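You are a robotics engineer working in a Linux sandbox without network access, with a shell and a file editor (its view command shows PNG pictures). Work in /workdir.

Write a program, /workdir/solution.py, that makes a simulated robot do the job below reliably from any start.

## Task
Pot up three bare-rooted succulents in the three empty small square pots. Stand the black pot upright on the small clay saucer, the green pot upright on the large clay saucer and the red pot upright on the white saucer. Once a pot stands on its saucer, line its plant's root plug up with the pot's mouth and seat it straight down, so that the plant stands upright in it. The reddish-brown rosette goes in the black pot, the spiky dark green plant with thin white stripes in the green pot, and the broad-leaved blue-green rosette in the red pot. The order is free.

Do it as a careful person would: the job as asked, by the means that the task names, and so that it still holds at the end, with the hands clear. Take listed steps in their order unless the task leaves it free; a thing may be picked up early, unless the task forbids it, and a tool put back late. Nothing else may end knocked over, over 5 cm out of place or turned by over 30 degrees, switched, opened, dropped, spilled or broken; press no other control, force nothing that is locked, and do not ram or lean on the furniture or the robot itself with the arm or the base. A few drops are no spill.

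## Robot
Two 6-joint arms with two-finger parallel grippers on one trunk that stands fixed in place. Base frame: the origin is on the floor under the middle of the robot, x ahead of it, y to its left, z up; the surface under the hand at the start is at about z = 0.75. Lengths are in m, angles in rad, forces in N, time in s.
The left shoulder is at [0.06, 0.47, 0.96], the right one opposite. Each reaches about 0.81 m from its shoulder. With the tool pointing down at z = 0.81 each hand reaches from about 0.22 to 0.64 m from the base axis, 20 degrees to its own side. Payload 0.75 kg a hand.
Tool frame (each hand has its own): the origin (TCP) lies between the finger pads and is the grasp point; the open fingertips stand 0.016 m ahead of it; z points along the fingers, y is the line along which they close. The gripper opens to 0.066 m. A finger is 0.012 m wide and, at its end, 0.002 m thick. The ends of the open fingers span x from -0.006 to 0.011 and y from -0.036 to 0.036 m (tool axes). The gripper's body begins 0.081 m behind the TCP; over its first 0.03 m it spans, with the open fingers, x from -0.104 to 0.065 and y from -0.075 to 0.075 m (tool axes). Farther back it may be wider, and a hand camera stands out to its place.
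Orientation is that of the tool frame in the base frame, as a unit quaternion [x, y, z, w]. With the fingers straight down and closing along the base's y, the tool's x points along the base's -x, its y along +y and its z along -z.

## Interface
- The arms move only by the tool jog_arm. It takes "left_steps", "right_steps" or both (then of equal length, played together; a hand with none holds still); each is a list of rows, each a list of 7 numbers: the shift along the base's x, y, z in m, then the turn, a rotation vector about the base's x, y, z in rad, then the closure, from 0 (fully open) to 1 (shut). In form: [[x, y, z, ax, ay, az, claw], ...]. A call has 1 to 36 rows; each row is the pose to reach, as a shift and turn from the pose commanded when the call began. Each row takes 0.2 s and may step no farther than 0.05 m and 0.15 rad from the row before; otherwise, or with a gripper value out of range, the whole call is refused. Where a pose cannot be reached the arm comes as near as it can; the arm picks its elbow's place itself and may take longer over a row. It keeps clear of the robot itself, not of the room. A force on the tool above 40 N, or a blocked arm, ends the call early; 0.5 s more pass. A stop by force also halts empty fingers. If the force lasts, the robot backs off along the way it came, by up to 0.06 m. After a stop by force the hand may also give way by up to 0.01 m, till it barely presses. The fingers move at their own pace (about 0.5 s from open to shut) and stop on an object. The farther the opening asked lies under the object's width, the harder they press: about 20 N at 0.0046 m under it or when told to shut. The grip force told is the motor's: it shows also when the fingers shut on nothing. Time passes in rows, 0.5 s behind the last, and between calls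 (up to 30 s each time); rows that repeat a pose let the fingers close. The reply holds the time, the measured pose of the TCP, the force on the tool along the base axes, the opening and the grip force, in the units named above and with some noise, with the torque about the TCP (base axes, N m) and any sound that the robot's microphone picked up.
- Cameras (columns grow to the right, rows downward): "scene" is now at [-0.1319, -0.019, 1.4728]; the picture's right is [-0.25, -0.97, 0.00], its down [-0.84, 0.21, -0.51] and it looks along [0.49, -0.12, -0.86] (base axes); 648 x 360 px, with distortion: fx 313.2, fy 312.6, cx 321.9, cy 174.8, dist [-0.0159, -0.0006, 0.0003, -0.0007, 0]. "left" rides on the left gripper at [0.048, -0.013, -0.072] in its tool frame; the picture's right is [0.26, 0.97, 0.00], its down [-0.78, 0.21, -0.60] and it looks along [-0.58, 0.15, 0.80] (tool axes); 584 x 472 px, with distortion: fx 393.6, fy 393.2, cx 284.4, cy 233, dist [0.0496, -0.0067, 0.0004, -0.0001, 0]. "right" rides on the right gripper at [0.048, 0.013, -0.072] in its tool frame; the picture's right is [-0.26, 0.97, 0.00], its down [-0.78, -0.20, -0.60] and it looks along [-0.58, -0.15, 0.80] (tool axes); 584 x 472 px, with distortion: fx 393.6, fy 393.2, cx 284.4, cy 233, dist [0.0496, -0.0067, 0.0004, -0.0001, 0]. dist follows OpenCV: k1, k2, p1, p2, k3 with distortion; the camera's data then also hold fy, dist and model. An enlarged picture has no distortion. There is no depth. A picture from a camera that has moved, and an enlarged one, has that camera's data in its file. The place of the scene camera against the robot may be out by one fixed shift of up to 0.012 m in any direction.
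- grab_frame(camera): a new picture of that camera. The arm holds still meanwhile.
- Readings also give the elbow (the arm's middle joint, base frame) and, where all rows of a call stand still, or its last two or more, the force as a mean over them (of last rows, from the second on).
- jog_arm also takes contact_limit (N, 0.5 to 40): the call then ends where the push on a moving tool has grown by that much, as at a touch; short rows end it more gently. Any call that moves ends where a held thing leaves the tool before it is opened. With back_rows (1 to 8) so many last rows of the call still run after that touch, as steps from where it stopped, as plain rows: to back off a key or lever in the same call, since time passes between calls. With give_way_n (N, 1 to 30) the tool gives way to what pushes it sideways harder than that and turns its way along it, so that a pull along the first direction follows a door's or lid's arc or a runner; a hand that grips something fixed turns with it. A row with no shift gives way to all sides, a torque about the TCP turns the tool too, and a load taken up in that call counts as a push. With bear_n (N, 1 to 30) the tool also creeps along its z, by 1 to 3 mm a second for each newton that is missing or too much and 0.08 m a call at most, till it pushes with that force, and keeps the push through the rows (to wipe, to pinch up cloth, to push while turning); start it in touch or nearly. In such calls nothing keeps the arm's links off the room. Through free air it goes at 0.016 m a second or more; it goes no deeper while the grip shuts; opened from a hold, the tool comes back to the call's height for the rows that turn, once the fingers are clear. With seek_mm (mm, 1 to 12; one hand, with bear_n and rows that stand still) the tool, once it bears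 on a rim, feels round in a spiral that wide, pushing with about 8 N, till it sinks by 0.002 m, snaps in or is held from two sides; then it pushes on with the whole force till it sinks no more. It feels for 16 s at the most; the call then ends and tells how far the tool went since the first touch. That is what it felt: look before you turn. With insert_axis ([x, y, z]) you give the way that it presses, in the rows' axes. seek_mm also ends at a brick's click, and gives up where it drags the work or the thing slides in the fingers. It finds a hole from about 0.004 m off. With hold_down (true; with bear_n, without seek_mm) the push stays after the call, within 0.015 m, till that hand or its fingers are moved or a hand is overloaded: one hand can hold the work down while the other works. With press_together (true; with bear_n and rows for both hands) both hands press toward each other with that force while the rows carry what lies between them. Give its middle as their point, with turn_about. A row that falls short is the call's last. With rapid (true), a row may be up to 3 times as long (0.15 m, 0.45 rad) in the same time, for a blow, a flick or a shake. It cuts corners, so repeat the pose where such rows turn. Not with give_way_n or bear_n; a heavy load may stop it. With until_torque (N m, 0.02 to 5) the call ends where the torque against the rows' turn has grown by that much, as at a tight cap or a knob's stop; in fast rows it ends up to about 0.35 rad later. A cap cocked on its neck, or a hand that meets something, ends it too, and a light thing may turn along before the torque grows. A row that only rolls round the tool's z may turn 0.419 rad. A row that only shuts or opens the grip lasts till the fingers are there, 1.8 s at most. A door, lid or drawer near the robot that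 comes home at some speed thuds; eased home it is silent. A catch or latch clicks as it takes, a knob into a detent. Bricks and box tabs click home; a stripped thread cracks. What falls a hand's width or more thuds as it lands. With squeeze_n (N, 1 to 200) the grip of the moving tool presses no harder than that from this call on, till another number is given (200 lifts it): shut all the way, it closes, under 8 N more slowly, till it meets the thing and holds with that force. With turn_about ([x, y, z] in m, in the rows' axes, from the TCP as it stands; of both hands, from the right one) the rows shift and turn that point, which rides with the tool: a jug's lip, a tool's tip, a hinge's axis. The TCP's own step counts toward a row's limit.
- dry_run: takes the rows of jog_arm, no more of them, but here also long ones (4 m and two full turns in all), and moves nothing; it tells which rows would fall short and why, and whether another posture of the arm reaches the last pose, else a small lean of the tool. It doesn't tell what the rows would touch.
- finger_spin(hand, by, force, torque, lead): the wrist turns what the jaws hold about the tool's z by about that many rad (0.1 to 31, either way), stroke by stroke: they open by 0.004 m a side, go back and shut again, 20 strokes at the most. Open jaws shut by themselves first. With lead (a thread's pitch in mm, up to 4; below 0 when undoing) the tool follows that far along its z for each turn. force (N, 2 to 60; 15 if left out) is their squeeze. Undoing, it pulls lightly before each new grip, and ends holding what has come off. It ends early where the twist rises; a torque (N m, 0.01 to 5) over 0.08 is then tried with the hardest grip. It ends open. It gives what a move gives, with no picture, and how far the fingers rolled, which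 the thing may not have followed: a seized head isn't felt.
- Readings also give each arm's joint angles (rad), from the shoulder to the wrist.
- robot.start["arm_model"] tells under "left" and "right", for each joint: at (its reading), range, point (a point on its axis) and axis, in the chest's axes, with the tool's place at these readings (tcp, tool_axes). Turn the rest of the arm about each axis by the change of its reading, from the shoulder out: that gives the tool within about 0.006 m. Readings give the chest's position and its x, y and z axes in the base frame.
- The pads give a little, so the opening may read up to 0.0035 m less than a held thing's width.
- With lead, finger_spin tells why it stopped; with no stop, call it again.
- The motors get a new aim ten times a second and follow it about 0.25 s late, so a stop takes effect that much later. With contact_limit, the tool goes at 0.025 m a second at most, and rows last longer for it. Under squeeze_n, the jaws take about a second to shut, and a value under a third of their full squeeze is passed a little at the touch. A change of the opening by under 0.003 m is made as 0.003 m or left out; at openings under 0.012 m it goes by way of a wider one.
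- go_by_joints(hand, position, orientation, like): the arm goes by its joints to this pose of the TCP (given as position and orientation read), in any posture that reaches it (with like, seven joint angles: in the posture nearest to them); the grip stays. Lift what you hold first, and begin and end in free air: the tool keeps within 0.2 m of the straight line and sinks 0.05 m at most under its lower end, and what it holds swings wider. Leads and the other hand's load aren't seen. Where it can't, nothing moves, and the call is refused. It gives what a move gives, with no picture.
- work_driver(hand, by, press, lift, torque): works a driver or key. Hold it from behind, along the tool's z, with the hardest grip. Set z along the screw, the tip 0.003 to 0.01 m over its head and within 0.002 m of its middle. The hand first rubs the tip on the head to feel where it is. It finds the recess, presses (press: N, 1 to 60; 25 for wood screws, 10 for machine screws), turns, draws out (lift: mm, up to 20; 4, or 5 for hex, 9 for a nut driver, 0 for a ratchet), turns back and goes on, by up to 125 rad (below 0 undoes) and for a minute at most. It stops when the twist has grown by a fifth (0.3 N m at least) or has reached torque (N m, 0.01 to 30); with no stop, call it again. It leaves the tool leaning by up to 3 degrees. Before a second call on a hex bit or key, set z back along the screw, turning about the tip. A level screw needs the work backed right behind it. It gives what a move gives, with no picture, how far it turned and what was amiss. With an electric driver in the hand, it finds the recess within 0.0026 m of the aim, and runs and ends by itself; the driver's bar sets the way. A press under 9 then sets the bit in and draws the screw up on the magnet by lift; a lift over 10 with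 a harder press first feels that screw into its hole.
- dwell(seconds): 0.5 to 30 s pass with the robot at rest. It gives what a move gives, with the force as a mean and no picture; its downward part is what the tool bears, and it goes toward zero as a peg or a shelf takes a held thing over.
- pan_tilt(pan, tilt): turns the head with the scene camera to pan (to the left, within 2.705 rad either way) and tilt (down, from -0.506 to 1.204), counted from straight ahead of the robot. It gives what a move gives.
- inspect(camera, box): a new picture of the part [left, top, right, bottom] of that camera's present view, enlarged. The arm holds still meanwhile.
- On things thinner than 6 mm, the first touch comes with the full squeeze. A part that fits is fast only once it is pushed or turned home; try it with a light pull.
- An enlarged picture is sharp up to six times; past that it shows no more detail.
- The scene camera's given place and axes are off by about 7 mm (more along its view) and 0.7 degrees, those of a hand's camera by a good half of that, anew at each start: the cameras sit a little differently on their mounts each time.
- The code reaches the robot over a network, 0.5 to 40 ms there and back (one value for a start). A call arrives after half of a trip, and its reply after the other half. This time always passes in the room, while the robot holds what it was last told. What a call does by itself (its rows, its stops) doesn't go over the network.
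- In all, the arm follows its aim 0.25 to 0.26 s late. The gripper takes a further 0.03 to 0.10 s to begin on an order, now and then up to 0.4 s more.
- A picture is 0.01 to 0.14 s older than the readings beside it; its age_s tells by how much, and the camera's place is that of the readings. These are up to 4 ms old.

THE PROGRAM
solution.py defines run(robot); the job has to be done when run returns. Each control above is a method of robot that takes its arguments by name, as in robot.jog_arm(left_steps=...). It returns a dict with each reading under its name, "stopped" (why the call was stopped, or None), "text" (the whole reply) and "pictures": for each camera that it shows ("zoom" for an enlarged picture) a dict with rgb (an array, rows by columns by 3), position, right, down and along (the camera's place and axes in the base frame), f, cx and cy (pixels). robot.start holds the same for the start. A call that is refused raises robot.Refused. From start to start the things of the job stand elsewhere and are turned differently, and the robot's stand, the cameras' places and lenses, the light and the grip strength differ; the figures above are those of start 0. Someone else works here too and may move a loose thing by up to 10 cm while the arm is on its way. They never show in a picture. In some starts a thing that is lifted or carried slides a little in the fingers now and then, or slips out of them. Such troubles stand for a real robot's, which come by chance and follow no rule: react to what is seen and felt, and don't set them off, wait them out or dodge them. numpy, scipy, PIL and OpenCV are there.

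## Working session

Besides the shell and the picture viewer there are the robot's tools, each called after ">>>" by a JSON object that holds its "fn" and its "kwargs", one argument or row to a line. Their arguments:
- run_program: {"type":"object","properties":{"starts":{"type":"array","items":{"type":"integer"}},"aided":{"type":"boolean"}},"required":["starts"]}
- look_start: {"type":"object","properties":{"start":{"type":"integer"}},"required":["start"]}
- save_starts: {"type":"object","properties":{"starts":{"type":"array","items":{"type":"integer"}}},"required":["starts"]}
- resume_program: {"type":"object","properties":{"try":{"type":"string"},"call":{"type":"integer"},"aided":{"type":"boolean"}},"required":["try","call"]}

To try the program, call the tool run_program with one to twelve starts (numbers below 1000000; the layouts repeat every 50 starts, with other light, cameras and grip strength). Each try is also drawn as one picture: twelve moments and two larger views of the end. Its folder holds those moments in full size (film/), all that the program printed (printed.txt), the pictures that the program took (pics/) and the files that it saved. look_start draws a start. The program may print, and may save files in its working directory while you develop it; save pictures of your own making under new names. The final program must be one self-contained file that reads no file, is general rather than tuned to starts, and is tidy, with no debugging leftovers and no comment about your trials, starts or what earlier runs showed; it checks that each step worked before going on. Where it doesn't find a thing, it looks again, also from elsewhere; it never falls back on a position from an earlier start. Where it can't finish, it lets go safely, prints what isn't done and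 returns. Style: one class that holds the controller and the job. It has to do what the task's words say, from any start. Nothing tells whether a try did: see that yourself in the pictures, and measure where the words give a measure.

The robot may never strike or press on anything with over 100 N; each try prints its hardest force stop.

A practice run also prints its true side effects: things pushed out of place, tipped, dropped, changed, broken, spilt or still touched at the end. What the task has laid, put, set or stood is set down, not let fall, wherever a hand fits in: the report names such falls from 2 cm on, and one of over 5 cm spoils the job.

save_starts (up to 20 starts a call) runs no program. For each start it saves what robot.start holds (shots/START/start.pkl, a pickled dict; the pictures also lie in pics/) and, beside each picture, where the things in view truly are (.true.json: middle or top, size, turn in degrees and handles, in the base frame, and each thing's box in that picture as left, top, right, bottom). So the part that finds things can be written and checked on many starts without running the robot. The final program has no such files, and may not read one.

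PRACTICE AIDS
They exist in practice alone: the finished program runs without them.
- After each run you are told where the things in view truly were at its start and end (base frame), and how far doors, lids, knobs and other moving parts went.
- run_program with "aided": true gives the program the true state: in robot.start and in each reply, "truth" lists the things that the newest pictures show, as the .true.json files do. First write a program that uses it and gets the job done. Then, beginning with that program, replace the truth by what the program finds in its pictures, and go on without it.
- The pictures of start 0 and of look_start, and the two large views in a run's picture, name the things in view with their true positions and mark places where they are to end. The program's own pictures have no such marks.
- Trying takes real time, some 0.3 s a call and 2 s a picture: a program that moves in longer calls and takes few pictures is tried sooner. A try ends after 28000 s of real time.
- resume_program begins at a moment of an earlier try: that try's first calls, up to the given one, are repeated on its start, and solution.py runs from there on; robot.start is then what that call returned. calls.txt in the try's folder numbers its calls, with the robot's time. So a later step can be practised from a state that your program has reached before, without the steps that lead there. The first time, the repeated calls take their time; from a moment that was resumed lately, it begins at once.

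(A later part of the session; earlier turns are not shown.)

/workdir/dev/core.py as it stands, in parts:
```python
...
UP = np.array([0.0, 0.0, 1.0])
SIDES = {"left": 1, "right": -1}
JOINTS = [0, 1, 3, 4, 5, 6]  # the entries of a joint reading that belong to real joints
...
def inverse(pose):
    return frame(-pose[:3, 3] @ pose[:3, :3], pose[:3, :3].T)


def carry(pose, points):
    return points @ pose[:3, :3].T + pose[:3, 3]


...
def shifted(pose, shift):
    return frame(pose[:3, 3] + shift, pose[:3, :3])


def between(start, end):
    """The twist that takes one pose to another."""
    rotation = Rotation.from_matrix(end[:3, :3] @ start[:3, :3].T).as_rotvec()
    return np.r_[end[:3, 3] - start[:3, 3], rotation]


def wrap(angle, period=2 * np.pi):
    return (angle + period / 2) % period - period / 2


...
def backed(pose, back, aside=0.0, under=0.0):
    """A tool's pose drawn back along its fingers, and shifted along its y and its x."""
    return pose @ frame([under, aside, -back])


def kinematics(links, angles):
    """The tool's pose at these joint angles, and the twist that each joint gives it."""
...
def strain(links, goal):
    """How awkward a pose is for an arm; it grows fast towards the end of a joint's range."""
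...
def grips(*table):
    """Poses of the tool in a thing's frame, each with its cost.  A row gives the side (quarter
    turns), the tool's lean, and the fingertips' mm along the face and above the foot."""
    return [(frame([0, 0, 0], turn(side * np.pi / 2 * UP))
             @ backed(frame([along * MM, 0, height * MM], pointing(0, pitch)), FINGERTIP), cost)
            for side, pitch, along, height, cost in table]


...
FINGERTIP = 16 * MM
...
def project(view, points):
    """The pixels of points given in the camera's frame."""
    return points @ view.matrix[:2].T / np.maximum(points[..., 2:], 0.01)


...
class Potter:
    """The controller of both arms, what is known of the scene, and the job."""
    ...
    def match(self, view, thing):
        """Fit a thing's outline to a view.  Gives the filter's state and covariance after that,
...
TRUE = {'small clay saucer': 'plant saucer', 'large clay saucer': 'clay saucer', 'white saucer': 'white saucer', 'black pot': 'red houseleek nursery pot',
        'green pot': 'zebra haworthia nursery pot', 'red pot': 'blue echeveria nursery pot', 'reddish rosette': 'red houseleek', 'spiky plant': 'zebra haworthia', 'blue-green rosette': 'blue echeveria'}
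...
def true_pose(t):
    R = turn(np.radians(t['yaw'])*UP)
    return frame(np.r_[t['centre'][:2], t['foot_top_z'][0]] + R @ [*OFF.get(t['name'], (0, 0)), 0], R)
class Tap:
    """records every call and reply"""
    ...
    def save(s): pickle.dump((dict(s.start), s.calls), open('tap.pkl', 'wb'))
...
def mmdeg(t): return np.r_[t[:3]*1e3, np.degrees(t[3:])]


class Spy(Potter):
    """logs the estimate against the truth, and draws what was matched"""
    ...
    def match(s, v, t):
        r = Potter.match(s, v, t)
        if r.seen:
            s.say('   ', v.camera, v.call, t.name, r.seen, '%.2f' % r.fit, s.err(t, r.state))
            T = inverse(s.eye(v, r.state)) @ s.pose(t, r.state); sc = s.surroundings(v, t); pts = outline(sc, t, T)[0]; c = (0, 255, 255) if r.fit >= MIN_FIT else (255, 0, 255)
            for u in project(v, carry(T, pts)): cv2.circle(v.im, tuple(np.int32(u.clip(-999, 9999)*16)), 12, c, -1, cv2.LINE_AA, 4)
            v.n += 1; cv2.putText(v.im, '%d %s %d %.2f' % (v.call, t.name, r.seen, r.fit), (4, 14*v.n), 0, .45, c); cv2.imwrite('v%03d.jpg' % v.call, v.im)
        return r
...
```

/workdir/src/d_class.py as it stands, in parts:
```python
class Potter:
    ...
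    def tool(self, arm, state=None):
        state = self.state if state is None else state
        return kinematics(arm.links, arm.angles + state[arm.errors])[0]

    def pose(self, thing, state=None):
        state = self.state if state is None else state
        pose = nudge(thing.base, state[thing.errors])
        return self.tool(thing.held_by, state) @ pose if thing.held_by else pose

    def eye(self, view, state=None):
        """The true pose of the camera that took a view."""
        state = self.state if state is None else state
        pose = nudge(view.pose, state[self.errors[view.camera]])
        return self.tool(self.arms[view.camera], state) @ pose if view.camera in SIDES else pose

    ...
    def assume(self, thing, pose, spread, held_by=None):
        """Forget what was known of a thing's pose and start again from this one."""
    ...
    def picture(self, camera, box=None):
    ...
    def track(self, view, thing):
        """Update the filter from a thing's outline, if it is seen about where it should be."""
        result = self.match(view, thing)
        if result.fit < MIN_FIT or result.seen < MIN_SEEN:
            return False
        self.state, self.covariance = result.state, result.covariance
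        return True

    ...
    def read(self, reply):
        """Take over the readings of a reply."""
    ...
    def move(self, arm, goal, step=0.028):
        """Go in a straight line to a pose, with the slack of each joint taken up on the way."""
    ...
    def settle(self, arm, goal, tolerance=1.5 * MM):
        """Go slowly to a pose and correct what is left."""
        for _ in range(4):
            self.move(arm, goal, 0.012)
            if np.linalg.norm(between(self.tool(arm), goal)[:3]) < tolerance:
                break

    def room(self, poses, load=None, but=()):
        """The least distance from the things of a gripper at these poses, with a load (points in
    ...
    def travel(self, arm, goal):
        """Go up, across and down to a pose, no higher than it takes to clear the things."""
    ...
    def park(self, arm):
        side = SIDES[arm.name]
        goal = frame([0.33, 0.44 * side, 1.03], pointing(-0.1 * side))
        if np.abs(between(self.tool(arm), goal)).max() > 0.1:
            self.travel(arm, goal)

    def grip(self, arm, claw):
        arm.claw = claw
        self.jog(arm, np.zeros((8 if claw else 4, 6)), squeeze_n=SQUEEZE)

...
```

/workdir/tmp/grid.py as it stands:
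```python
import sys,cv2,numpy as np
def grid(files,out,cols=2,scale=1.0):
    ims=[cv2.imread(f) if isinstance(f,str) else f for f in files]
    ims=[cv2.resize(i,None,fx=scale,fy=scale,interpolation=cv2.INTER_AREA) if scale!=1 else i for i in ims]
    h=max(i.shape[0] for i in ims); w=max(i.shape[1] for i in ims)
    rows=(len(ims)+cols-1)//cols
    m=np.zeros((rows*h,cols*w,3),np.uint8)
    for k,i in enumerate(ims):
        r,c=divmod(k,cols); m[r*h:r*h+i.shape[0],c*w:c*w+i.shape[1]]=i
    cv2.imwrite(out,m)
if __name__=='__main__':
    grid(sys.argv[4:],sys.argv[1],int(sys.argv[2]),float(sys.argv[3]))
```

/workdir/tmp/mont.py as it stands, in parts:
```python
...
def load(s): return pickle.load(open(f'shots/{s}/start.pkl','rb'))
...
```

```bash
cd /workdir; cat > dev/x5.py <<'EOF'
def run(robot):
    robot = Tap(robot); p = Spy(robot); views = []
    out = open('trials.txt', 'w')
    def truth(t): return robot.truth[TRUE[t.name]]
    def sync(things):
        for t in things:
            if TRUE[t.name] in robot.truth: p.assume(t, true_pose(truth(t)), [.0005, .0005, .0003, .002, .002, .008])
    def look(arm, t):
        sync([t]); v = p.picture(arm.name); p.track(v, arm.fingers)
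        for o in p.things:
            if o.known and (o is not t or not t.name.startswith('blue')): p.track(v, o)
        views.append((len(robot.calls), inverse(p.eye(v)) @ true_pose(truth(t)), inverse(p.eye(v)) @ p.tool(arm), arm.opening, truth(t)))
    try:
        for arm in p.arms.values(): p.park(arm)
        p.read(robot.pan_tilt(pan=0.0, tilt=0.93)); p.overview = p.picture('scene'); sync(p.things)
        x, y = truth(p.things[8])['centre'][:2]
        t = p.things[6] if y < .26 else p.things[7] if x > .4 else p.things[8]
        T = [(s, pi, a, h) for s in range(4) for pi, a, h in ((.05, 0, 37), (.05, 8, 37), (.05, -8, 37), (.45, 0, 38), (.45, 7, 38), (.45, -7, 38), (.25, 0, 37), (.7, 0, 39), (.05, 0, 28), (.45, 0, 44))]
        last = None
        for spec in T:
            g = grips((*spec, 0))[0][0]; sync(p.things); P = p.pose(t) @ g
            cost, arm = min(((strain(a.links, P) + strain(a.links, backed(P, .09)) - .5*(a is last), a) for a in p.arms.values()), key=lambda e: e[0])
            if cost > 2 or p.room([P, backed(P, .04)], but=(t.name,)) < .008: print(spec, 'skipped', file=out, flush=True); continue
            if last and last is not arm: p.park(last)
            last = arm; clear = t.points[:, 2].max() - g[2, 3] + FINGERTIP + .014
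            try:
                if np.abs(between(p.tool(arm), backed(P, clear))[3:]).max() > .5:
                    p.travel(arm, backed(P, clear + .04, under=.03)); look(arm, t); sync([t]); look(arm, t)
                    p.travel(arm, backed(p.pose(t) @ g, clear + .01))
                p.settle(arm, backed(p.pose(t) @ g, clear), .003); look(arm, t); a = truth(t)
                if a['tilt'] > 20: print('tipped', file=out); break
                p.settle(arm, p.pose(t) @ g); look(arm, t); b = truth(t)
                p.grip(arm, 1.0); w = arm.opening; c = truth(t); P = p.tool(arm); rel = lambda: mmdeg(between(inverse(g), inverse(p.tool(arm)) @ true_pose(truth(t))))[:3]
                p.move(arm, shifted(P, .015*UP), .012); d = truth(t); r0 = rel()
                p.move(arm, shifted(P, [.02, 0, .018])); p.move(arm, shifted(P, [0, 0, .015])); e = truth(t); r1 = rel(); w2 = arm.opening
                p.move(arm, P, .008); p.grip(arm, 0.0); f = truth(t)
                p.move(arm, backed(p.tool(arm), clear), .02); h = truth(t)
                dd = lambda u, v: '%.0fmm %+.0f° t%d' % (np.hypot(*np.subtract(u['centre'], v['centre'])[:2])*1e3, np.degrees(wrap(np.radians(v['yaw']-u['yaw']))), v['tilt'])
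                print(len(robot.calls), spec, 'w %.1f %.1f' % (w*1e3, w2*1e3), '| down', dd(a, b), '| grip', dd(b, c), '| lift t%d t%d' % (d['tilt'], e['tilt']), r0, r1, '| off', dd(c, f), '| up', dd(f, h), file=out, flush=True)
            except Setback as s:
                print(spec, s, file=out, flush=True); p.grip(arm, 0.0); p.move(arm, backed(p.tool(arm), .08))
    finally: robot.save(); pickle.dump(views, open('views.pkl', 'wb'))
EOF
python3 dev/mk.py dev/x5.py
```

```text
(no output)
```

>>> {"fn": "run_program", "kwargs": {
  "starts": [2,13,9],
  "aided": true
}}

```text
start 2: the program ran to its end; ended at 292 s after 147 calls; force stops 1, the hardest at 41 N; side effects: none; picture: runs/017_start2/film.png
truly, at the start (base frame, m): red houseleek nursery pot middle [0.307, 0.126, 0.779], turned 152.0 degrees; pot saucer top [0.449, 0.098, 0.758], turned 60.0 degrees; zebra haworthia nursery pot middle [0.3, -0.112, 0.779], turned 56.0 degrees; clay saucer top [0.485, -0.087, 0.758], turned 29.0 degrees; blue echeveria nursery pot middle [0.333, -0.41, 0.779], turned 18.0 degrees; saucer top [0.519, -0.352, 0.754], turned -160.0 degrees; red houseleek middle [0.293, 0.235, 0.793], turned -174.0 degrees; pot spare top [0.307, 0.126, 0.753], turned 152.0 degrees; zebra haworthia middle [0.308, -0.011, 0.803], turned -70.0 degrees; pot spare top [0.3, -0.112, 0.753], turned 56.0 degrees; blue echeveria middle [0.305, -0.272, 0.797], turned -84.0 degrees; pot red top [0.333, -0.41, 0.753], turned 18.0 degrees; plant saucer middle [0.449, 0.098, 0.76], turned 60.0 degrees; white saucer middle [0.519, -0.352, 0.761], turned -160.0 degrees; clay saucer middle [0.485, -0.087, 0.764], turned 29.0 degrees
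truly, at the end (base frame, m): red houseleek nursery pot middle [0.307, 0.126, 0.779], turned 152.0 degrees; pot saucer top [0.449, 0.098, 0.758], turned 60.0 degrees; zebra haworthia nursery pot middle [0.3, -0.112, 0.779], turned 56.0 degrees; clay saucer top [0.485, -0.087, 0.758], turned 29.0 degrees; blue echeveria nursery pot middle [0.333, -0.41, 0.779], turned 18.0 degrees; saucer top [0.519, -0.352, 0.754], turned -160.0 degrees; red houseleek middle [0.293, 0.235, 0.793], turned -174.0 degrees; pot spare top [0.307, 0.126, 0.753], turned 152.0 degrees; zebra haworthia middle [0.308, -0.011, 0.803], turned -70.0 degrees; pot spare top [0.3, -0.112, 0.753], turned 56.0 degrees; blue echeveria middle [0.299, -0.272, 0.778], turned -118.0 degrees; pot red top [0.333, -0.41, 0.753], turned 18.0 degrees; white saucer middle [0.519, -0.352, 0.761], turned -160.0 degrees; clay saucer middle [0.485, -0.087, 0.764], turned 29.0 degrees; watering jug middle [0.635, 0.535, 0.822], turned 110.0 degrees; green echeveria middle [0.705, -0.231, 0.801], turned -89.0 degrees
   STOP 139 stopped in row 5 (right hand): the force on the tool passed its limit at 41 N (the readings are from after the stop); the commanded pose is now the me

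start 13: the program ran to its end; ended at 319 s after 154 calls; force stops 1, the hardest at 44 N; side effects: none; picture: runs/017_start13/film.png
truly, at the start (base frame, m): red houseleek nursery pot middle [0.341, 0.208, 0.779], turned 91.0 degrees; pot saucer top [0.455, 0.184, 0.758], turned 30.0 degrees; zebra haworthia nursery pot middle [0.322, 0.009, 0.779], turned -92.0 degrees; clay saucer top [0.477, 0.003, 0.758], turned -165.0 degrees; blue echeveria nursery pot middle [0.343, -0.232, 0.779], turned -6.0 degrees; saucer top [0.481, -0.218, 0.754], turned 94.0 degrees; red houseleek middle [0.448, 0.331, 0.793], turned 126.0 degrees; pot spare top [0.341, 0.208, 0.753], turned 91.0 degrees; zebra haworthia middle [0.311, 0.108, 0.803], turned -14.0 degrees; pot spare top [0.322, 0.009, 0.753], turned -92.0 degrees; blue echeveria middle [0.298, -0.103, 0.797], turned 73.0 degrees; pot red top [0.343, -0.232, 0.753], turned -6.0 degrees; white saucer middle [0.481, -0.218, 0.761], turned 94.0 degrees; clay saucer middle [0.477, 0.003, 0.764], turned -165.0 degrees; plant saucer middle [0.455, 0.184, 0.76], turned 30.0 degrees; metal scoop middle [0.595, 0.3, 0.771], turned 82.0 degrees
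truly, at the end (base frame, m): red houseleek nursery pot middle [0.341, 0.208, 0.779], turned 91.0 degrees; zebra haworthia nursery pot middle [0.322, 0.009, 0.779], turned -92.0 degrees; clay saucer top [0.477, 0.003, 0.758], turned -165.0 degrees; blue echeveria nursery pot middle [0.343, -0.232, 0.779], turned -6.0 degrees; saucer top [0.481, -0.218, 0.754], turned 94.0 degrees; red houseleek middle [0.448, 0.331, 0.793], turned 126.0 degrees; pot spare top [0.341, 0.208, 0.753], turned 91.0 degrees; zebra haworthia middle [0.318, 0.107, 0.774], turned -5.0 degrees; pot spare top [0.322, 0.009, 0.753], turned -92.0 degrees; blue echeveria middle [0.298, -0.103, 0.797], turned 73.0 degrees; pot red top [0.343, -0.232, 0.753], turned -6.0 degrees; plant saucer middle [0.455, 0.184, 0.76], turned 30.0 degrees; clay saucer middle [0.477, 0.003, 0.764], turned -165.0 degrees; potting mix tub middle [0.675, 0.085, 0.785], turned -90.0 degrees; white saucer middle [0.481, -0.218, 0.761], turned 94.0 degrees
   STOP 150 stopped in row 1 (left hand): the force on the tool passed its limit at 44 N (the readings are from after the stop); the commanded pose is now the mea

start 9: the program ran to its end; ended at 216 s after 103 calls; force stops 0; side effects: none; picture: runs/017_start9/film.png
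truly, at the start (base frame, m): red houseleek nursery pot middle [0.342, 0.169, 0.779], turned -69.0 degrees; pot saucer top [0.451, 0.248, 0.758], turned 172.0 degrees; zebra haworthia nursery pot middle [0.323, -0.097, 0.779], turned 167.0 degrees; clay saucer top [0.486, -0.033, 0.758], turned -159.0 degrees; blue echeveria nursery pot middle [0.306, -0.37, 0.779], turned -58.0 degrees; saucer top [0.509, -0.337, 0.754], turned -150.0 degrees; red houseleek middle [0.313, 0.297, 0.793], turned -102.0 degrees; pot spare top [0.342, 0.169, 0.753], turned -69.0 degrees; zebra haworthia middle [0.31, -0.012, 0.803], turned -104.0 degrees; pot spare top [0.323, -0.097, 0.753], turned 167.0 degrees; blue echeveria middle [0.311, -0.226, 0.797], turned 74.0 degrees; pot red top [0.306, -0.37, 0.753], turned -58.0 degrees; clay saucer middle [0.486, -0.033, 0.764], turned -159.0 degrees; plant saucer middle [0.451, 0.248, 0.76], turned 172.0 degrees; white saucer middle [0.509, -0.337, 0.761], turned -150.0 degrees
truly, at the end (base frame, m): red houseleek nursery pot middle [0.342, 0.169, 0.779], turned -69.0 degrees; pot saucer top [0.451, 0.248, 0.758], turned 172.0 degrees; zebra haworthia nursery pot middle [0.323, -0.097, 0.779], turned 167.0 degrees; clay saucer top [0.486, -0.033, 0.758], turned -159.0 degrees; blue echeveria nursery pot middle [0.306, -0.37, 0.779], turned -58.0 degrees; saucer top [0.509, -0.337, 0.754], turned -150.0 degrees; red houseleek middle [0.322, 0.276, 0.773], turned -99.0 degrees; pot spare top [0.342, 0.169, 0.753], turned -69.0 degrees; zebra haworthia middle [0.31, -0.012, 0.803], turned -104.0 degrees; pot spare top [0.323, -0.097, 0.753], turned 167.0 degrees; blue echeveria middle [0.311, -0.226, 0.797], turned 74.0 degrees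; pot red top [0.306, -0.37, 0.753], turned -58.0 degrees; plant saucer middle [0.451, 0.248, 0.76], turned 172.0 degrees; metal scoop middle [0.595, 0.25, 0.771], turned 82.0 degrees; white saucer middle [0.509, -0.337, 0.761], turned -150.0 degrees; clay saucer middle [0.486, -0.033, 0.764], turned -159.0 degrees
```

```bash
cd /workdir; for s in 2 13 9; do echo == $s; sed 's/  */ /g' runs/017_start$s/trials.txt | cut -c1-200; done
```

```text
== 2
19 (0, 0.05, 0, 37) w 50.4 50.1 | down 0mm +0° t0 | grip 0mm +0° t0 | lift t0 t0 [-0.7 0.4 0.6] [-0.3 0.3 0.1] | off 2mm +0° t0 | up 0mm +0° t0
30 (0, 0.05, 8, 37) w 49.9 49.5 | down 0mm +0° t0 | grip 1mm +0° t0 | lift t0 t0 [ 0.3 0.2 -0.5] [0. 0.6 0. ] | off 1mm +1° t0 | up 0mm +0° t0
42 (0, 0.05, -8, 37) w 50.4 50.4 | down 0mm +0° t0 | grip 0mm +0° t0 | lift t0 t0 [1.6 0.1 1.4] [ 1.3 -0.2 1.6] | off 0mm +0° t0 | up 0mm +0° t0
55 (0, 0.45, 0, 38) w 49.9 49.9 | down 0mm +0° t0 | grip 1mm -1° t0 | lift t0 t0 [0.8 1. 0.9] [0.3 1.2 1.2] | off 1mm +0° t0 | up 0mm +0° t0
68 (0, 0.45, 7, 38) w 47.4 47.4 | down 0mm +0° t0 | grip 1mm -1° t2 | lift t2 t2 [ 0.1 -0.3 0.5] [-0.2 -0.2 0.9] | off 2mm +0° t0 | up 0mm +0° t0
80 (0, 0.45, -7, 38) w 49.9 49.9 | down 0mm +0° t0 | grip 0mm +0° t0 | lift t1 t0 [ 1.7 1.7 -2. ] [ 1.4 1.7 -1.9] | off 2mm +0° t0 | up 0mm +0° t0
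91 (0, 0.25, 0, 37) w 49.7 49.5 | down 0mm +0° t0 | grip 0mm +0° t0 | lift t0 t0 [ 1.8 1.6 -0.5] [ 0.8 1. -0. ] | off 1mm +0° t0 | up 0mm +0° t0
103 (0, 0.7, 0, 39) w 50.1 50.1 | down 0mm +0° t0 | grip 1mm +0° t0 | lift t0 t0 [ 2.2 -0.5 1.6] [ 2.3 -0.4 1.1] | off 2mm +0° t0 | up 0mm +0° t0
118 (0, 0.05, 0, 28) w 45.8 45.8 | down 0mm +0° t0 | grip 2mm +1° t4 | lift t4 t4 [ 0.4 -1.8 1. ] [ 0.2 -1.8 -0. ] | off 4mm +0° t0 | up 0mm +0° t0
130 (0, 0.45, 0, 44) w 50.4 50.4 | down 0mm +0° t0 | grip 0mm +0° t0 | lift t0 t0 [0.5 0.1 0.1] [ 0. -0.1 -0.3] | off 1mm +0° t0 | up 0mm +0° t0
(1, 0.05, 0, 37) the right arm was stopped: stopped in row 5 (right hand): the force on the tool passed its limit at 41 N (the readings are from after the stop); the commanded pose is now the measured
tipped
== 13
19 (0, 0.05, 0, 37) w 42.0 42.0 | down 0mm +0° t0 | grip 1mm +1° t3 | lift t3 t3 [-2.1 2.5 2.7] [-2.7 2.2 3. ] | off 3mm +0° t0 | up 1mm +0° t0
30 (0, 0.05, 8, 37) w 42.5 42.2 | down 0mm +0° t0 | grip 5mm +0° t3 | lift t3 t3 [-2.1 0.7 -1.5] [-2. 1.5 -1.7] | off 3mm +0° t0 | up 1mm -1° t0
42 (0, 0.05, -8, 37) w 42.0 42.0 | down 0mm +0° t0 | grip 2mm +0° t3 | lift t3 t3 [1.6 2.7 2.8] [2.4 2.1 2.2] | off 3mm +0° t0 | up 2mm -2° t0
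56 (0, 0.45, 0, 38) w 43.9 43.2 | down 0mm +0° t0 | grip 3mm -5° t2 | lift t4 t3 [-0.4 2.6 -1.7] [-0.4 1.5 -2. ] | off 4mm -1° t0 | up 0mm +0° t0
70 (0, 0.45, 7, 38) w 42.0 42.0 | down 0mm +0° t0 | grip 0mm +1° t1 | lift t2 t1 [1.4 1.1 0.6] [0.4 1.9 0.7] | off 2mm +0° t0 | up 0mm +0° t0
84 (0, 0.45, -7, 38) w 42.0 42.0 | down 0mm +0° t0 | grip 1mm +1° t5 | lift t5 t5 [-0.9 2.3 3.1] [-0.9 1.8 2.8] | off 5mm -1° t0 | up 0mm +0° t0
96 (0, 0.25, 0, 37) w 42.5 42.2 | down 0mm +0° t0 | grip 1mm -1° t1 | lift t1 t1 [1.5 1.6 1.1] [1.9 2.5 1.1] | off 1mm +0° t0 | up 0mm +0° t0
107 (0, 0.7, 0, 39) w 42.0 42.0 | down 0mm +0° t0 | grip 0mm +0° t4 | lift t4 t4 [0.2 1.7 0.1] [-0.2 1.2 0.3] | off 2mm +0° t0 | up 0mm +0° t0
122 (0, 0.05, 0, 28) w 45.6 45.6 | down 0mm +0° t0 | grip 3mm -1° t3 | lift t3 t3 [-0.5 -0.1 -2.7] [-0.2 -0.1 -3.1] | off 1mm +0° t0 | up 3mm +0° t0
136 (0, 0.45, 0, 44) w 43.4 43.4 | down 0mm +0° t0 | grip 5mm -5° t3 | lift t3 t4 [-4.8 0.4 -3.5] [-4.4 0.7 -3.3] | off 4mm +0° t0 | up 0mm +0° t0
(1, 0.05, 0, 37) the left arm was stopped: stopped in row 1 (left hand): the force on the tool passed its limit at 44 N (the readings are from after the stop); the commanded pose is now the measured o
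tipped
== 9
20 (0, 0.05, 0, 37) w 47.2 47.2 | down 0mm +0° t0 | grip 2mm +0° t0 | lift t0 t0 [ 0.4 3.1 -0.7] [-0.1 3.6 -1.4] | off 1mm +0° t0 | up 0mm +0° t0
31 (0, 0.05, 8, 37) w 45.2 45.0 | down 0mm +0° t0 | grip 3mm -1° t0 | lift t1 t1 [ 0.1 3.1 -0.4] [-0.2 3.8 -0.7] | off 1mm +0° t0 | up 0mm +0° t0
42 (0, 0.05, -8, 37) w 46.8 46.6 | down 0mm +0° t0 | grip 2mm -1° t0 | lift t0 t0 [ 0.2 3.5 -0.1] [ 1.3 3.1 -0.5] | off 1mm +0° t0 | up 0mm +0° t0
53 (0, 0.45, 0, 38) w 46.2 46.2 | down 0mm +0° t0 | grip 1mm +0° t0 | lift t1 t0 [ 0.5 3.5 -0.2] [-0.2 2.6 -0.9] | off 1mm +0° t0 | up 0mm +0° t0
64 (0, 0.45, 7, 38) w 46.0 45.0 | down 0mm +0° t0 | grip 1mm +0° t0 | lift t0 t1 [-0.7 3.2 -0.6] [-0.5 3.4 -0.9] | off 1mm -2° t0 | up 0mm +0° t0
75 (0, 0.45, -7, 38) w 48.0 47.8 | down 0mm +0° t0 | grip 2mm -1° t0 | lift t0 t0 [ 0.2 2.3 -0.7] [ 0.4 3.2 -1.1] | off 1mm +0° t0 | up 0mm +0° t0
86 (0, 0.25, 0, 37) w 46.0 46.0 | down 0mm +0° t0 | grip 1mm +0° t0 | lift t1 t0 [0.6 2.6 0. ] [0.6 2. 0. ] | off 1mm +0° t0 | up 0mm +0° t0
97 (0, 0.7, 0, 39) w 47.8 48.6 | down 0mm +0° t0 | grip 2mm -1° t0 | lift t25 t24 [22. 2.5 5.9] [23.4 2.5 6. ] | off 15mm +9° t81 | up 0mm +0° t81
tipped
```

```bash
cd /workdir; python3 dev/lg.py 017_start2 128 150 m | cut -c1-200;  python3 dev/lg.py 017_start13 134 160 m | cut -c1-200; python3 dev/lg.py 017_start9 86 103 m; cd runs; python3 ../tmp/grid.py ../tmp/g.png 4 0.75 $(ls 017_start2/v*.jpg | tail -4) $(ls 017_start13/v*.jpg | tail -4) $(ls 017_start9/v*.jpg | tail -4)
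```

```text
128 R [-2.3 -0.7 -14.8] err [-0.2 0.4 1.2 0.2 -0. -0.1] w 50.4
129 GRIP 0 66.0
130 R [-3. 28.2 58.3] err [0.3 -1.6 -1.8 -0.3 -0.2 0. ] w 66.0
132 R [-33.8 -36. 45.5] err [-0.5 1.2 2.2 0.2 0.3 -0.3] w 66.0
135 R [37.4 7.5 -28.4] err [-0.8 -1.5 -1.9 -0.3 0.4 0.1] w 66.0
136 R [1.3 1.6 -8.1] err [1.2 1. 1.9 0.2 -0.1 0.2] w 66.0
138 R [2.6 -1. -71.9] err [4.7 3.2 13.4 1.2 -1.3 -0.2] w 66.0
139 R [-4.7 -3.2 -13.4] err [5.2 3.9 13.5 1.4 -1.6 -0.3] w 66.0
140 GRIP 0 66.0
141 R [-6.2 -2.4 79.7] err [-1.8 -1.9 -1.6 -0.4 0.1 0.1] w 66.0
142 R [-13.6 5.1 -2.1] err [0.3 0.7 -1.1 -0.3 -0.2 -0.3] w 66.0
145 R [27.2 -16.6 -26.7] err [0.9 0.1 -1.5 -0.2 0.4 -0.1] w 66.0
146 R [-0.4 -0.3 -8.5] err [0.7 1.8 0. 0.3 -0.3 0.5] w 66.0

134 L [-1.2 0.1 -16.9] err [-1.1 0.2 -0.1 0.2 -0.3 0.1] w 43.2
135 GRIP 0 66.0
136 L [-33.3 2.1 69.9] err [0.7 -1.8 0.9 -0.4 -0.3 -0.2] w 66.0
137 L [0. 0. 10.] err [-1.5 1.3 -0.7 0.1 0.4 0.1] w 66.0
139 L [36.3 -40.8 43.4] err [1.2 -0.8 -1.8 0.7 -0.1 -0.3] w 66.0
142 L [3. 39.6 -30.4] err [0.9 -1. 2.2 -0.2 0.1 0. ] w 66.0
143 L [-0.8 1.5 -12.2] err [-0.1 0.7 -0.7 -0. -0.1 0.4] w 66.0
145 L [1.4 2.3 -82.6] err [1.8 -0.6 6.7 -0.3 -0.1 -0.2] w 66.0
146 L [-1.8 0.6 -6.7] err [1.4 -4.9 7.1 -1.2 -0.7 -0.4] w 66.0
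147 L [-1.4 4.9 -7.1] err [1.6 -2. 6.7 -0.8 -0.4 0.4] w 66.0
148 L [-1.6 2. -6.7] err [1.5 -0.7 6.7 0.1 -0.7 -0.4] w 66.0
151 GRIP 0 66.0
152 L [-1.1 -4.1 79.9] err [0.4 2.4 -4.3 0.5 0.3 0. ] w 66.0
153 L [-39.8 16.3 -14.9] err [-0.3 -0.7 0.8 -0.2 -0.2 0.3] w 66.0

86 L [4.9 14.7 62.9] err [-2.1 0.4 -0.9 -0.1 0.1 -0. ] w 66.0
87 L [14.1 31.4 -12.9] err [1.3 -0.6 -0.4 0.1 0.1 0.4] w 66.0
89 L [-14.2 -41.1 -48.4] err [0.9 0.7 0.1 0.2 -0.1 -0.1] w 66.0
91 GRIP 1.0 47.8
92 L [0. 0. 15.] err [1.2 -0.3 0.7 0. -0.4 0. ] w 49.2
93 L [18.8 0.3 2.3] err [-2.6 -0.3 0.1 0.1 0.4 -0.3] w 48.6
94 L [-17.4 0.3 -3.1] err [1.3 0.9 0.7 -0.1 0. 0.1] w 48.6
95 L [-1.3 -0.9 -15.7] err [0.5 -3.8 2.4 -0.4 -0.6 0.1] w 47.2
96 GRIP 0 66.0
97 L [12.5 40.6 50.5] err [-1.7 1.6 -4. 0.1 0.8 0.2] w 66.0
98 L [-5.9 -28.9 49.5] err [0.7 2. 0.9 0.2 -0.4 -0.1] w 66.0
101 L [-5.6 -33.1 -30.2] err [-1. -0.5 0.4 0.2 -0.1 0.2] w 66.0
102 L [0.9 0. -10.4] err [0.8 -1.2 1. -0.1 0.2 -0.5] w 66.0
```

View /workdir/tmp/g.png

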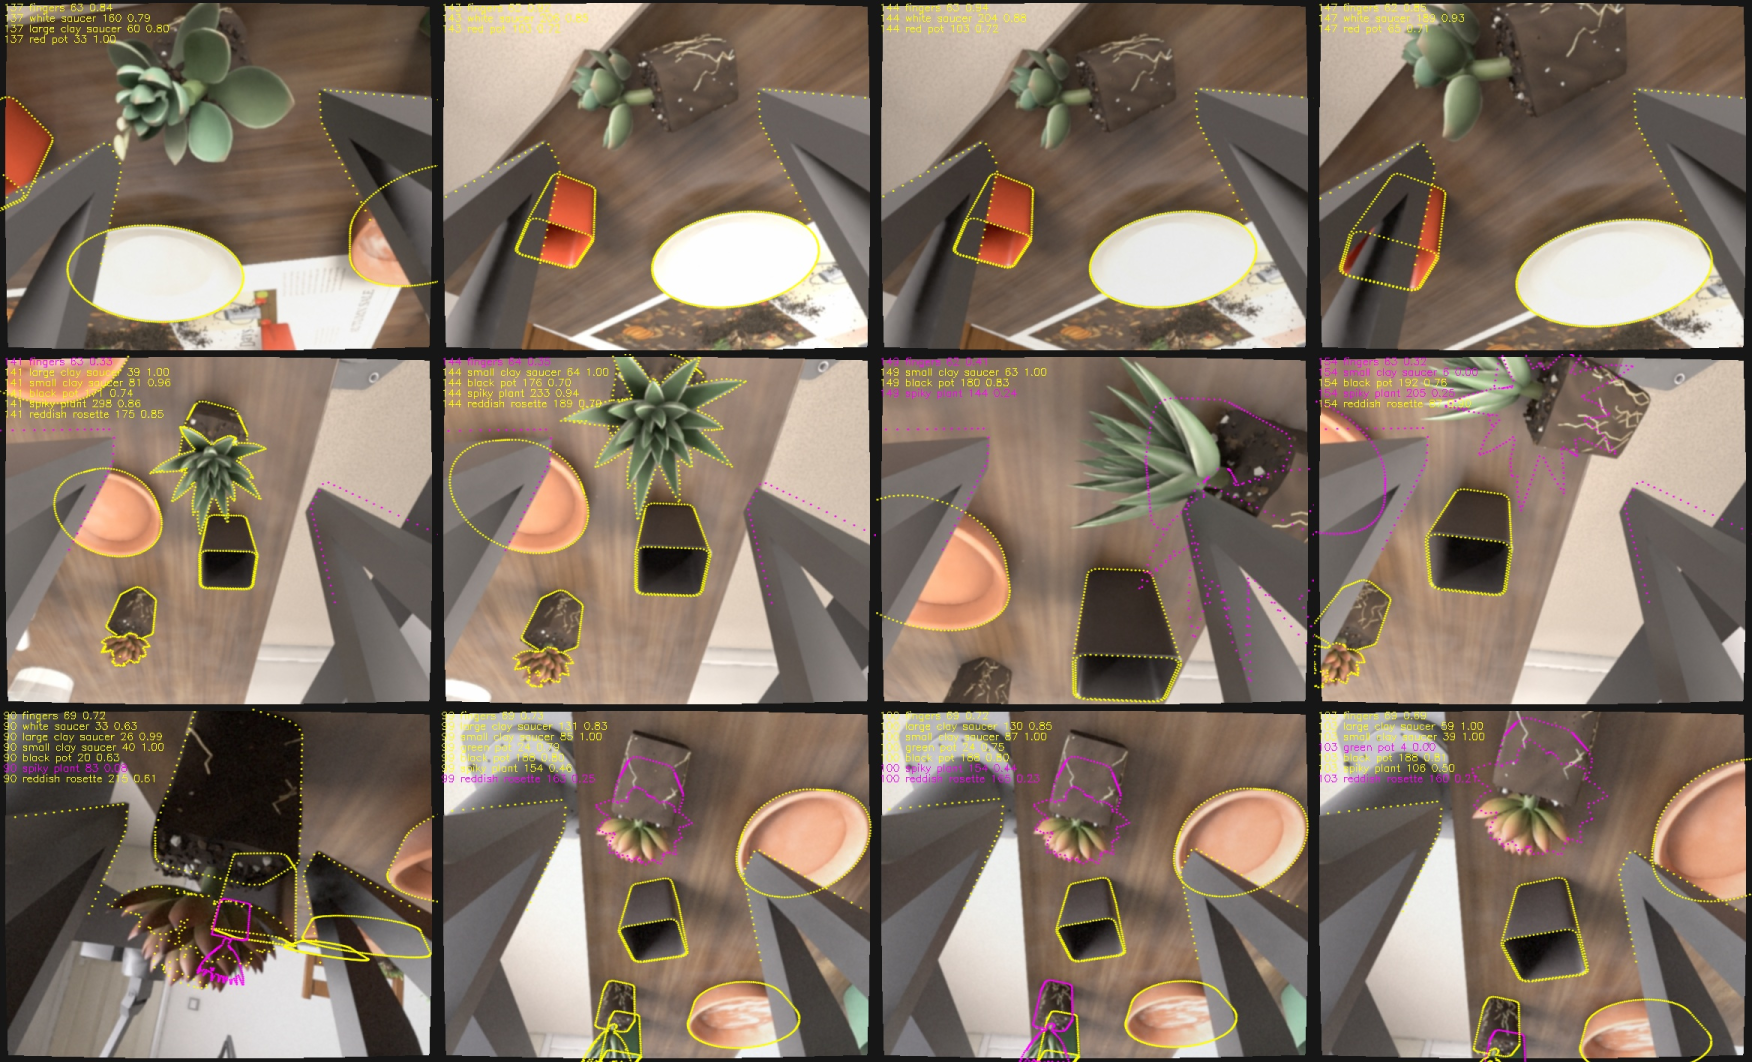

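```bash
cd /workdir; cat > dev/fview.py <<'EOF'
import sys,glob; sys.path[:0]=['dev','tmp']
from core import *
class Fake:
    def __init__(s,start): s.start=start
def hand_views(run):
    """(potter, view, arm) for each hand picture of a run, with a fresh filter"""
    start,calls=pickle.load(open(run+'/tap.pkl','rb')); last=start
    for i,(name,kw,q) in enumerate(calls):
        if 'left_position' in q: last=q
        if name=='grab_frame' and kw['camera'] in SIDES:
            F=Fake(start); p=Potter(F); p.read(last); pic=dict(q['pictures'][kw['camera']]); pic['rgb']=cv2.imdecode(pic['rgb'],1)
            F.grab_frame=lambda camera:{'pictures':{camera:pic}}
            yield i+1,p,p.picture(kw['camera']),p.arms[kw['camera']]
if __name__=='__main__':
    np.set_printoptions(precision=1,suppress=True)
    for run in sys.argv[1:]:
        R={h:[] for h in SIDES}
        for i,p,v,arm in hand_views(run):
            if arm.opening<.06: continue
            r=p.match(v,arm.fingers); u=project(v,carry(inverse(p.eye(v,r.state))@p.tool(arm,r.state),np.array([[0,.033,.016],[0,-.033,.016]]))).ravel()
            R[arm.name].append([r.fit*100,*u])
        for h,a in R.items():
            if a: a=np.array(a); ok=a[:,0]>=45; print(run,h,len(a),'fit',np.percentile(a[:,0],[10,50,90]),'ok',ok.sum(),'tips',np.median(a[:,1:],0),'spread',np.abs(a[ok if ok.any() else slice(None),1:]-np.median(a[:,1:],0)).max(0))
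EOF
python3 dev/fview.py runs/016_start4 runs/017_start2 runs/017_start13 runs/017_start9; ls runs/*/tap.pkl
```

```text
runs/016_start4 left 9 fit [71.5 83.5 92.7] ok 9 tips [400.3 208.2 160.1 151.1] spread [1.1 1.3 3.3 1.3]
runs/016_start4 right 26 fit [75.8 91.3 97.8] ok 26 tips [414.3 140.  169.9 198.3] spread [ 7.6  2.5 13.6  7.2]
runs/017_start2 right 30 fit [75.9 91.8 95.6] ok 30 tips [427.2 139.3 153.1 204.4] spread [ 1.   1.3 22.4  6.5]
runs/017_start13 left 27 fit [ 90.1  96.9 100. ] ok 27 tips [414.9 194.6 148.4 131.7] spread [0.5 2.  2.6 4.1]
runs/017_start9 left 21 fit [66.5 72.5 80.9] ok 21 tips [412.7 204.7 166.  145.5] spread [ 1.2  1.  16.1  3.5]
runs/012_start1/tap.pkl
runs/012_start5/tap.pkl
runs/012_start9/tap.pkl
runs/014_start0/tap.pkl
runs/014_start1/tap.pkl
runs/014_start2/tap.pkl
runs/014_start3/tap.pkl
runs/015_start1/tap.pkl
runs/015_start12/tap.pkl
runs/015_start8/tap.pkl
runs/016_start4/tap.pkl
runs/017_start13/tap.pkl
runs/017_start2/tap.pkl
runs/017_start9/tap.pkl
```

```bash
cd /workdir; for r in 017_start13 017_start9 017_start2 016_start4; do grep fingers runs/$r/log.txt | awk '{printf "%s%s:%s ", substr($2,1,1), $1, $6}'; echo; echo; done; cd runs/017_start13; ls v*.jpg | head -3; python3 ../../tmp/grid.py ../../tmp/g.png 3 1 $(ls v*.jpg | head -3)
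```

```text
l8:0.75 l12:1.00 l21:0.97 l23:1.00 l32:1.00 l35:0.93 l45:0.90 l49:1.00 l58:0.96 l63:0.98 l72:1.00 l77:1.00 l87:0.98 l89:0.97 l98:0.96 l100:0.98 l109:0.93 l110:0.94 l113:1.00 l115:1.00 l124:0.97 l129:0.97 l140:0.32 l141:0.33 l144:0.35 l149:0.41 l154:0.32 

l7:0.70 l8:0.73 l11:0.72 l13:0.73 l22:0.76 l24:0.60 l33:0.75 l35:0.84 l44:0.72 l46:0.83 l55:0.77 l57:0.80 l66:0.71 l68:0.80 l77:0.79 l79:0.79 l88:0.66 l90:0.72 l99:0.73 l100:0.72 l103:0.69 

r6:0.81 r7:0.80 r10:0.92 r12:0.94 r21:0.92 r23:0.83 r32:0.89 r35:0.97 r44:0.79 r48:0.92 r57:0.76 r61:0.93 r70:0.76 r73:0.95 r82:0.82 r84:0.94 r93:0.65 r96:0.93 r105:0.78 r106:0.73 r109:0.88 r111:0.95 r120:0.72 r123:0.92 r133:0.80 r134:0.88 r137:0.84 r143:0.92 r144:0.94 r147:0.85 

l22:0.92 l27:0.70 l32:0.71 l35:0.60 l38:0.88 l40:0.85 l43:0.96 l50:0.87 r53:0.97 r56:0.85 r58:0.87 r61:0.92 r64:0.96 r66:0.93 r68:0.89 r77:0.97 r79:0.79 r82:0.84 r84:0.86 r88:0.71 l112:0.27 l115:0.18 l117:0.25 l122:0.30 l125:0.35 l128:0.86 l130:0.73 l133:0.88 l143:0.90 r147:0.70 r151:0.68 r155:0.54 r158:0.81 r161:0.83 r163:0.97 r168:0.74 r176:0.88 r179:0.92 r209:0.99 r211:0.99 r215:0.95 r217:0.91 r247:0.98 r251:0.97 r254:0.94 r257:0.92 r283:0.97 r287:0.99 r289:0.90 r291:0.91 r294:0.91 r296:0.81 r298:0.76 r301:0.81 r309:0.75 

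v008.jpg
v012.jpg
v021.jpg
```

View /workdir/tmp/g.png

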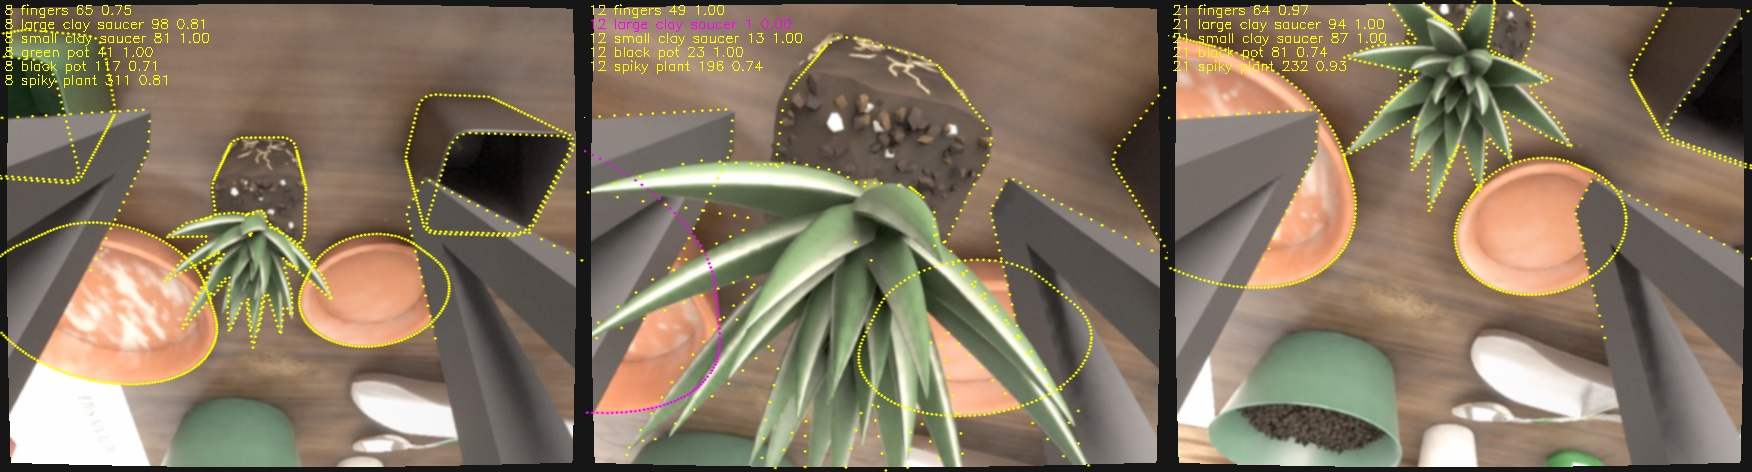

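```bash
cd /workdir; cat > tmp/t13.py <<'EOF'
import sys; sys.path[:0]=['dev']
from fview import *
np.set_printoptions(precision=2,suppress=True)
for run in ('runs/017_start13','runs/016_start4'):
    first={}
    for i,p,v,arm in hand_views(run):
        f=first.setdefault(arm.name,v.pose); d=mmdeg(between(f,v.pose))
        if i in (8,12,87,129,140,141,149,22,50,112,115,128,53,79,147,209,296): print(i,arm.name,d,'roll %.2f'%arm.angles[5], v.pose[:3,3]*1e3)
EOF
python3 tmp/t13.py
```

```text
8 left [0. 0. 0. 0. 0. 0.] roll 0.76 [ 49.58 -11.01 -70.71]
12 left [-0.22  0.18 -0.11 -0.12 -0.04  0.05] roll 0.95 [ 49.36 -10.83 -70.82]
87 left [ 0.22 -0.28 -0.29 -0.13 -0.03 -0.02] roll 1.04 [ 49.8  -11.29 -70.99]
115 left [-0.04  0.03 -0.07 -0.1  -0.07 -0.08] roll 0.80 [ 49.55 -10.98 -70.77]
129 left [ 0.53 -0.22 -0.55 -0.14 -0.05  0.02] roll 1.40 [ 50.11 -11.23 -71.26]
140 left [-2.68 -0.57  0.18 -0.1  -0.06  0.  ] roll 2.30 [ 46.91 -11.58 -70.53]
141 left [-2.64 -0.79  0.08 -0.08 -0.04 -0.01] roll 2.30 [ 46.95 -11.8  -70.62]
149 left [-2.88 -0.19  0.2   0.06  0.09 -0.02] roll 2.27 [ 46.7  -11.2  -70.51]
22 left [0. 0. 0. 0. 0. 0.] roll -0.20 [ 48.22 -11.52 -71.12]
50 left [-0.8  -0.3  -0.03 -0.11 -0.01  0.03] roll 0.01 [ 47.42 -11.82 -71.15]
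53 right [0. 0. 0. 0. 0. 0.] roll -0.37 [ 47.71  12.34 -72.2 ]
79 right [ 0.18  0.68 -0.38 -0.02  0.03 -0.11] roll 1.22 [ 47.89  13.01 -72.58]
112 left [-0.17 -2.7   0.06 -0.03 -0.09  0.01] roll 2.09 [ 48.05 -14.22 -71.06]
115 left [-0.17 -2.69 -0.16 -0.14 -0.05 -0.02] roll 1.98 [ 48.05 -14.21 -71.28]
128 left [-0.88 -0.44  0.04 -0.08 -0.    0.03] roll -0.14 [ 47.34 -11.96 -71.08]
147 right [ 1.2   0.07 -0.14  0.09 -0.12 -0.15] roll -0.77 [ 48.91  12.41 -72.34]
209 right [-0.11 -0.01 -0.1  -0.03  0.06 -0.03] roll 1.39 [ 47.6   12.33 -72.3 ]
296 right [ 0.65 -0.   -0.21  0.01 -0.08 -0.09] roll 0.15 [ 48.36  12.33 -72.41]
```

```bash
cd /workdir; cat > tmp/t13.py <<'EOF'
import sys; sys.path[:0]=['dev']
from fview import *
np.set_printoptions(precision=2,suppress=True)
for run in ('runs/017_start13','runs/016_start4','runs/017_start2','runs/014_start1'):
    start,calls=pickle.load(open(run+'/tap.pkl','rb')); last=start; p=Potter(Fake(start))
    for h in SIDES:
        A=[];y=[];A2=[];y2=[];y3=[]
        for name,kw,q in calls:
            if 'left_position' in q: last=q
            if name=='grab_frame' and kw['camera']==h:
                R=Rotation.from_quat(last[h+'_orientation']).as_matrix(); c=np.array(q['pictures'][h]['position'])
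                F=kinematics(p.arms[h].links,np.array(last[h+'_joint angles'])[JOINTS])[0]
                A.append(np.c_[R,np.eye(3)]); y.append(c-last[h+'_position']); y2.append(c-F[:3,3]); y3.append(np.array(last[h+'_position'])-F[:3,3])
        if len(A)<8: continue
        A=np.vstack(A)
        for tag,Y in (('cam-tcp',y),('cam-fk',y2),('tcp-fk',y3)):
            Y=np.concatenate(Y)*1e3; x=np.linalg.lstsq(A,Y,rcond=None)[0]; print(run,h,tag,x,'rms %.2f'%np.std(A@x-Y))
EOF
python3 tmp/t13.py
```

```text
runs/017_start13 left cam-tcp [ 48.22 -12.79 -72.56  -0.86   1.69  -1.91] rms 0.17
runs/017_start13 left cam-fk [ 48.14 -12.55 -72.61  -1.17   1.47  -2.1 ] rms 0.30
runs/017_start13 left tcp-fk [-0.07  0.23 -0.04 -0.32 -0.22 -0.18] rms 0.28
runs/016_start4 left cam-tcp [ 48.38 -12.81 -71.48   1.35  -0.05  -0.23] rms 0.15
runs/016_start4 left cam-fk [ 48.17 -12.81 -74.21   1.25   0.22  -2.99] rms 0.24
runs/016_start4 left tcp-fk [-0.21  0.   -2.73 -0.1   0.27 -2.76] rms 0.23
runs/016_start4 right cam-tcp [ 48.26  12.94 -72.44   0.57  -0.35  -0.04] rms 0.16
runs/016_start4 right cam-fk [ 48.4   12.88 -72.27   0.52  -0.09   0.37] rms 0.32
runs/016_start4 right tcp-fk [ 0.14 -0.06  0.18 -0.05  0.26  0.41] rms 0.30
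runs/017_start2 right cam-tcp [ 48.24  12.79 -72.65  -0.48  -0.18  -0.23] rms 0.16
runs/017_start2 right cam-fk [ 48.22  12.78 -72.71  -0.61  -0.27  -0.27] rms 0.28
runs/017_start2 right tcp-fk [-0.02 -0.01 -0.06 -0.13 -0.09 -0.04] rms 0.26
```

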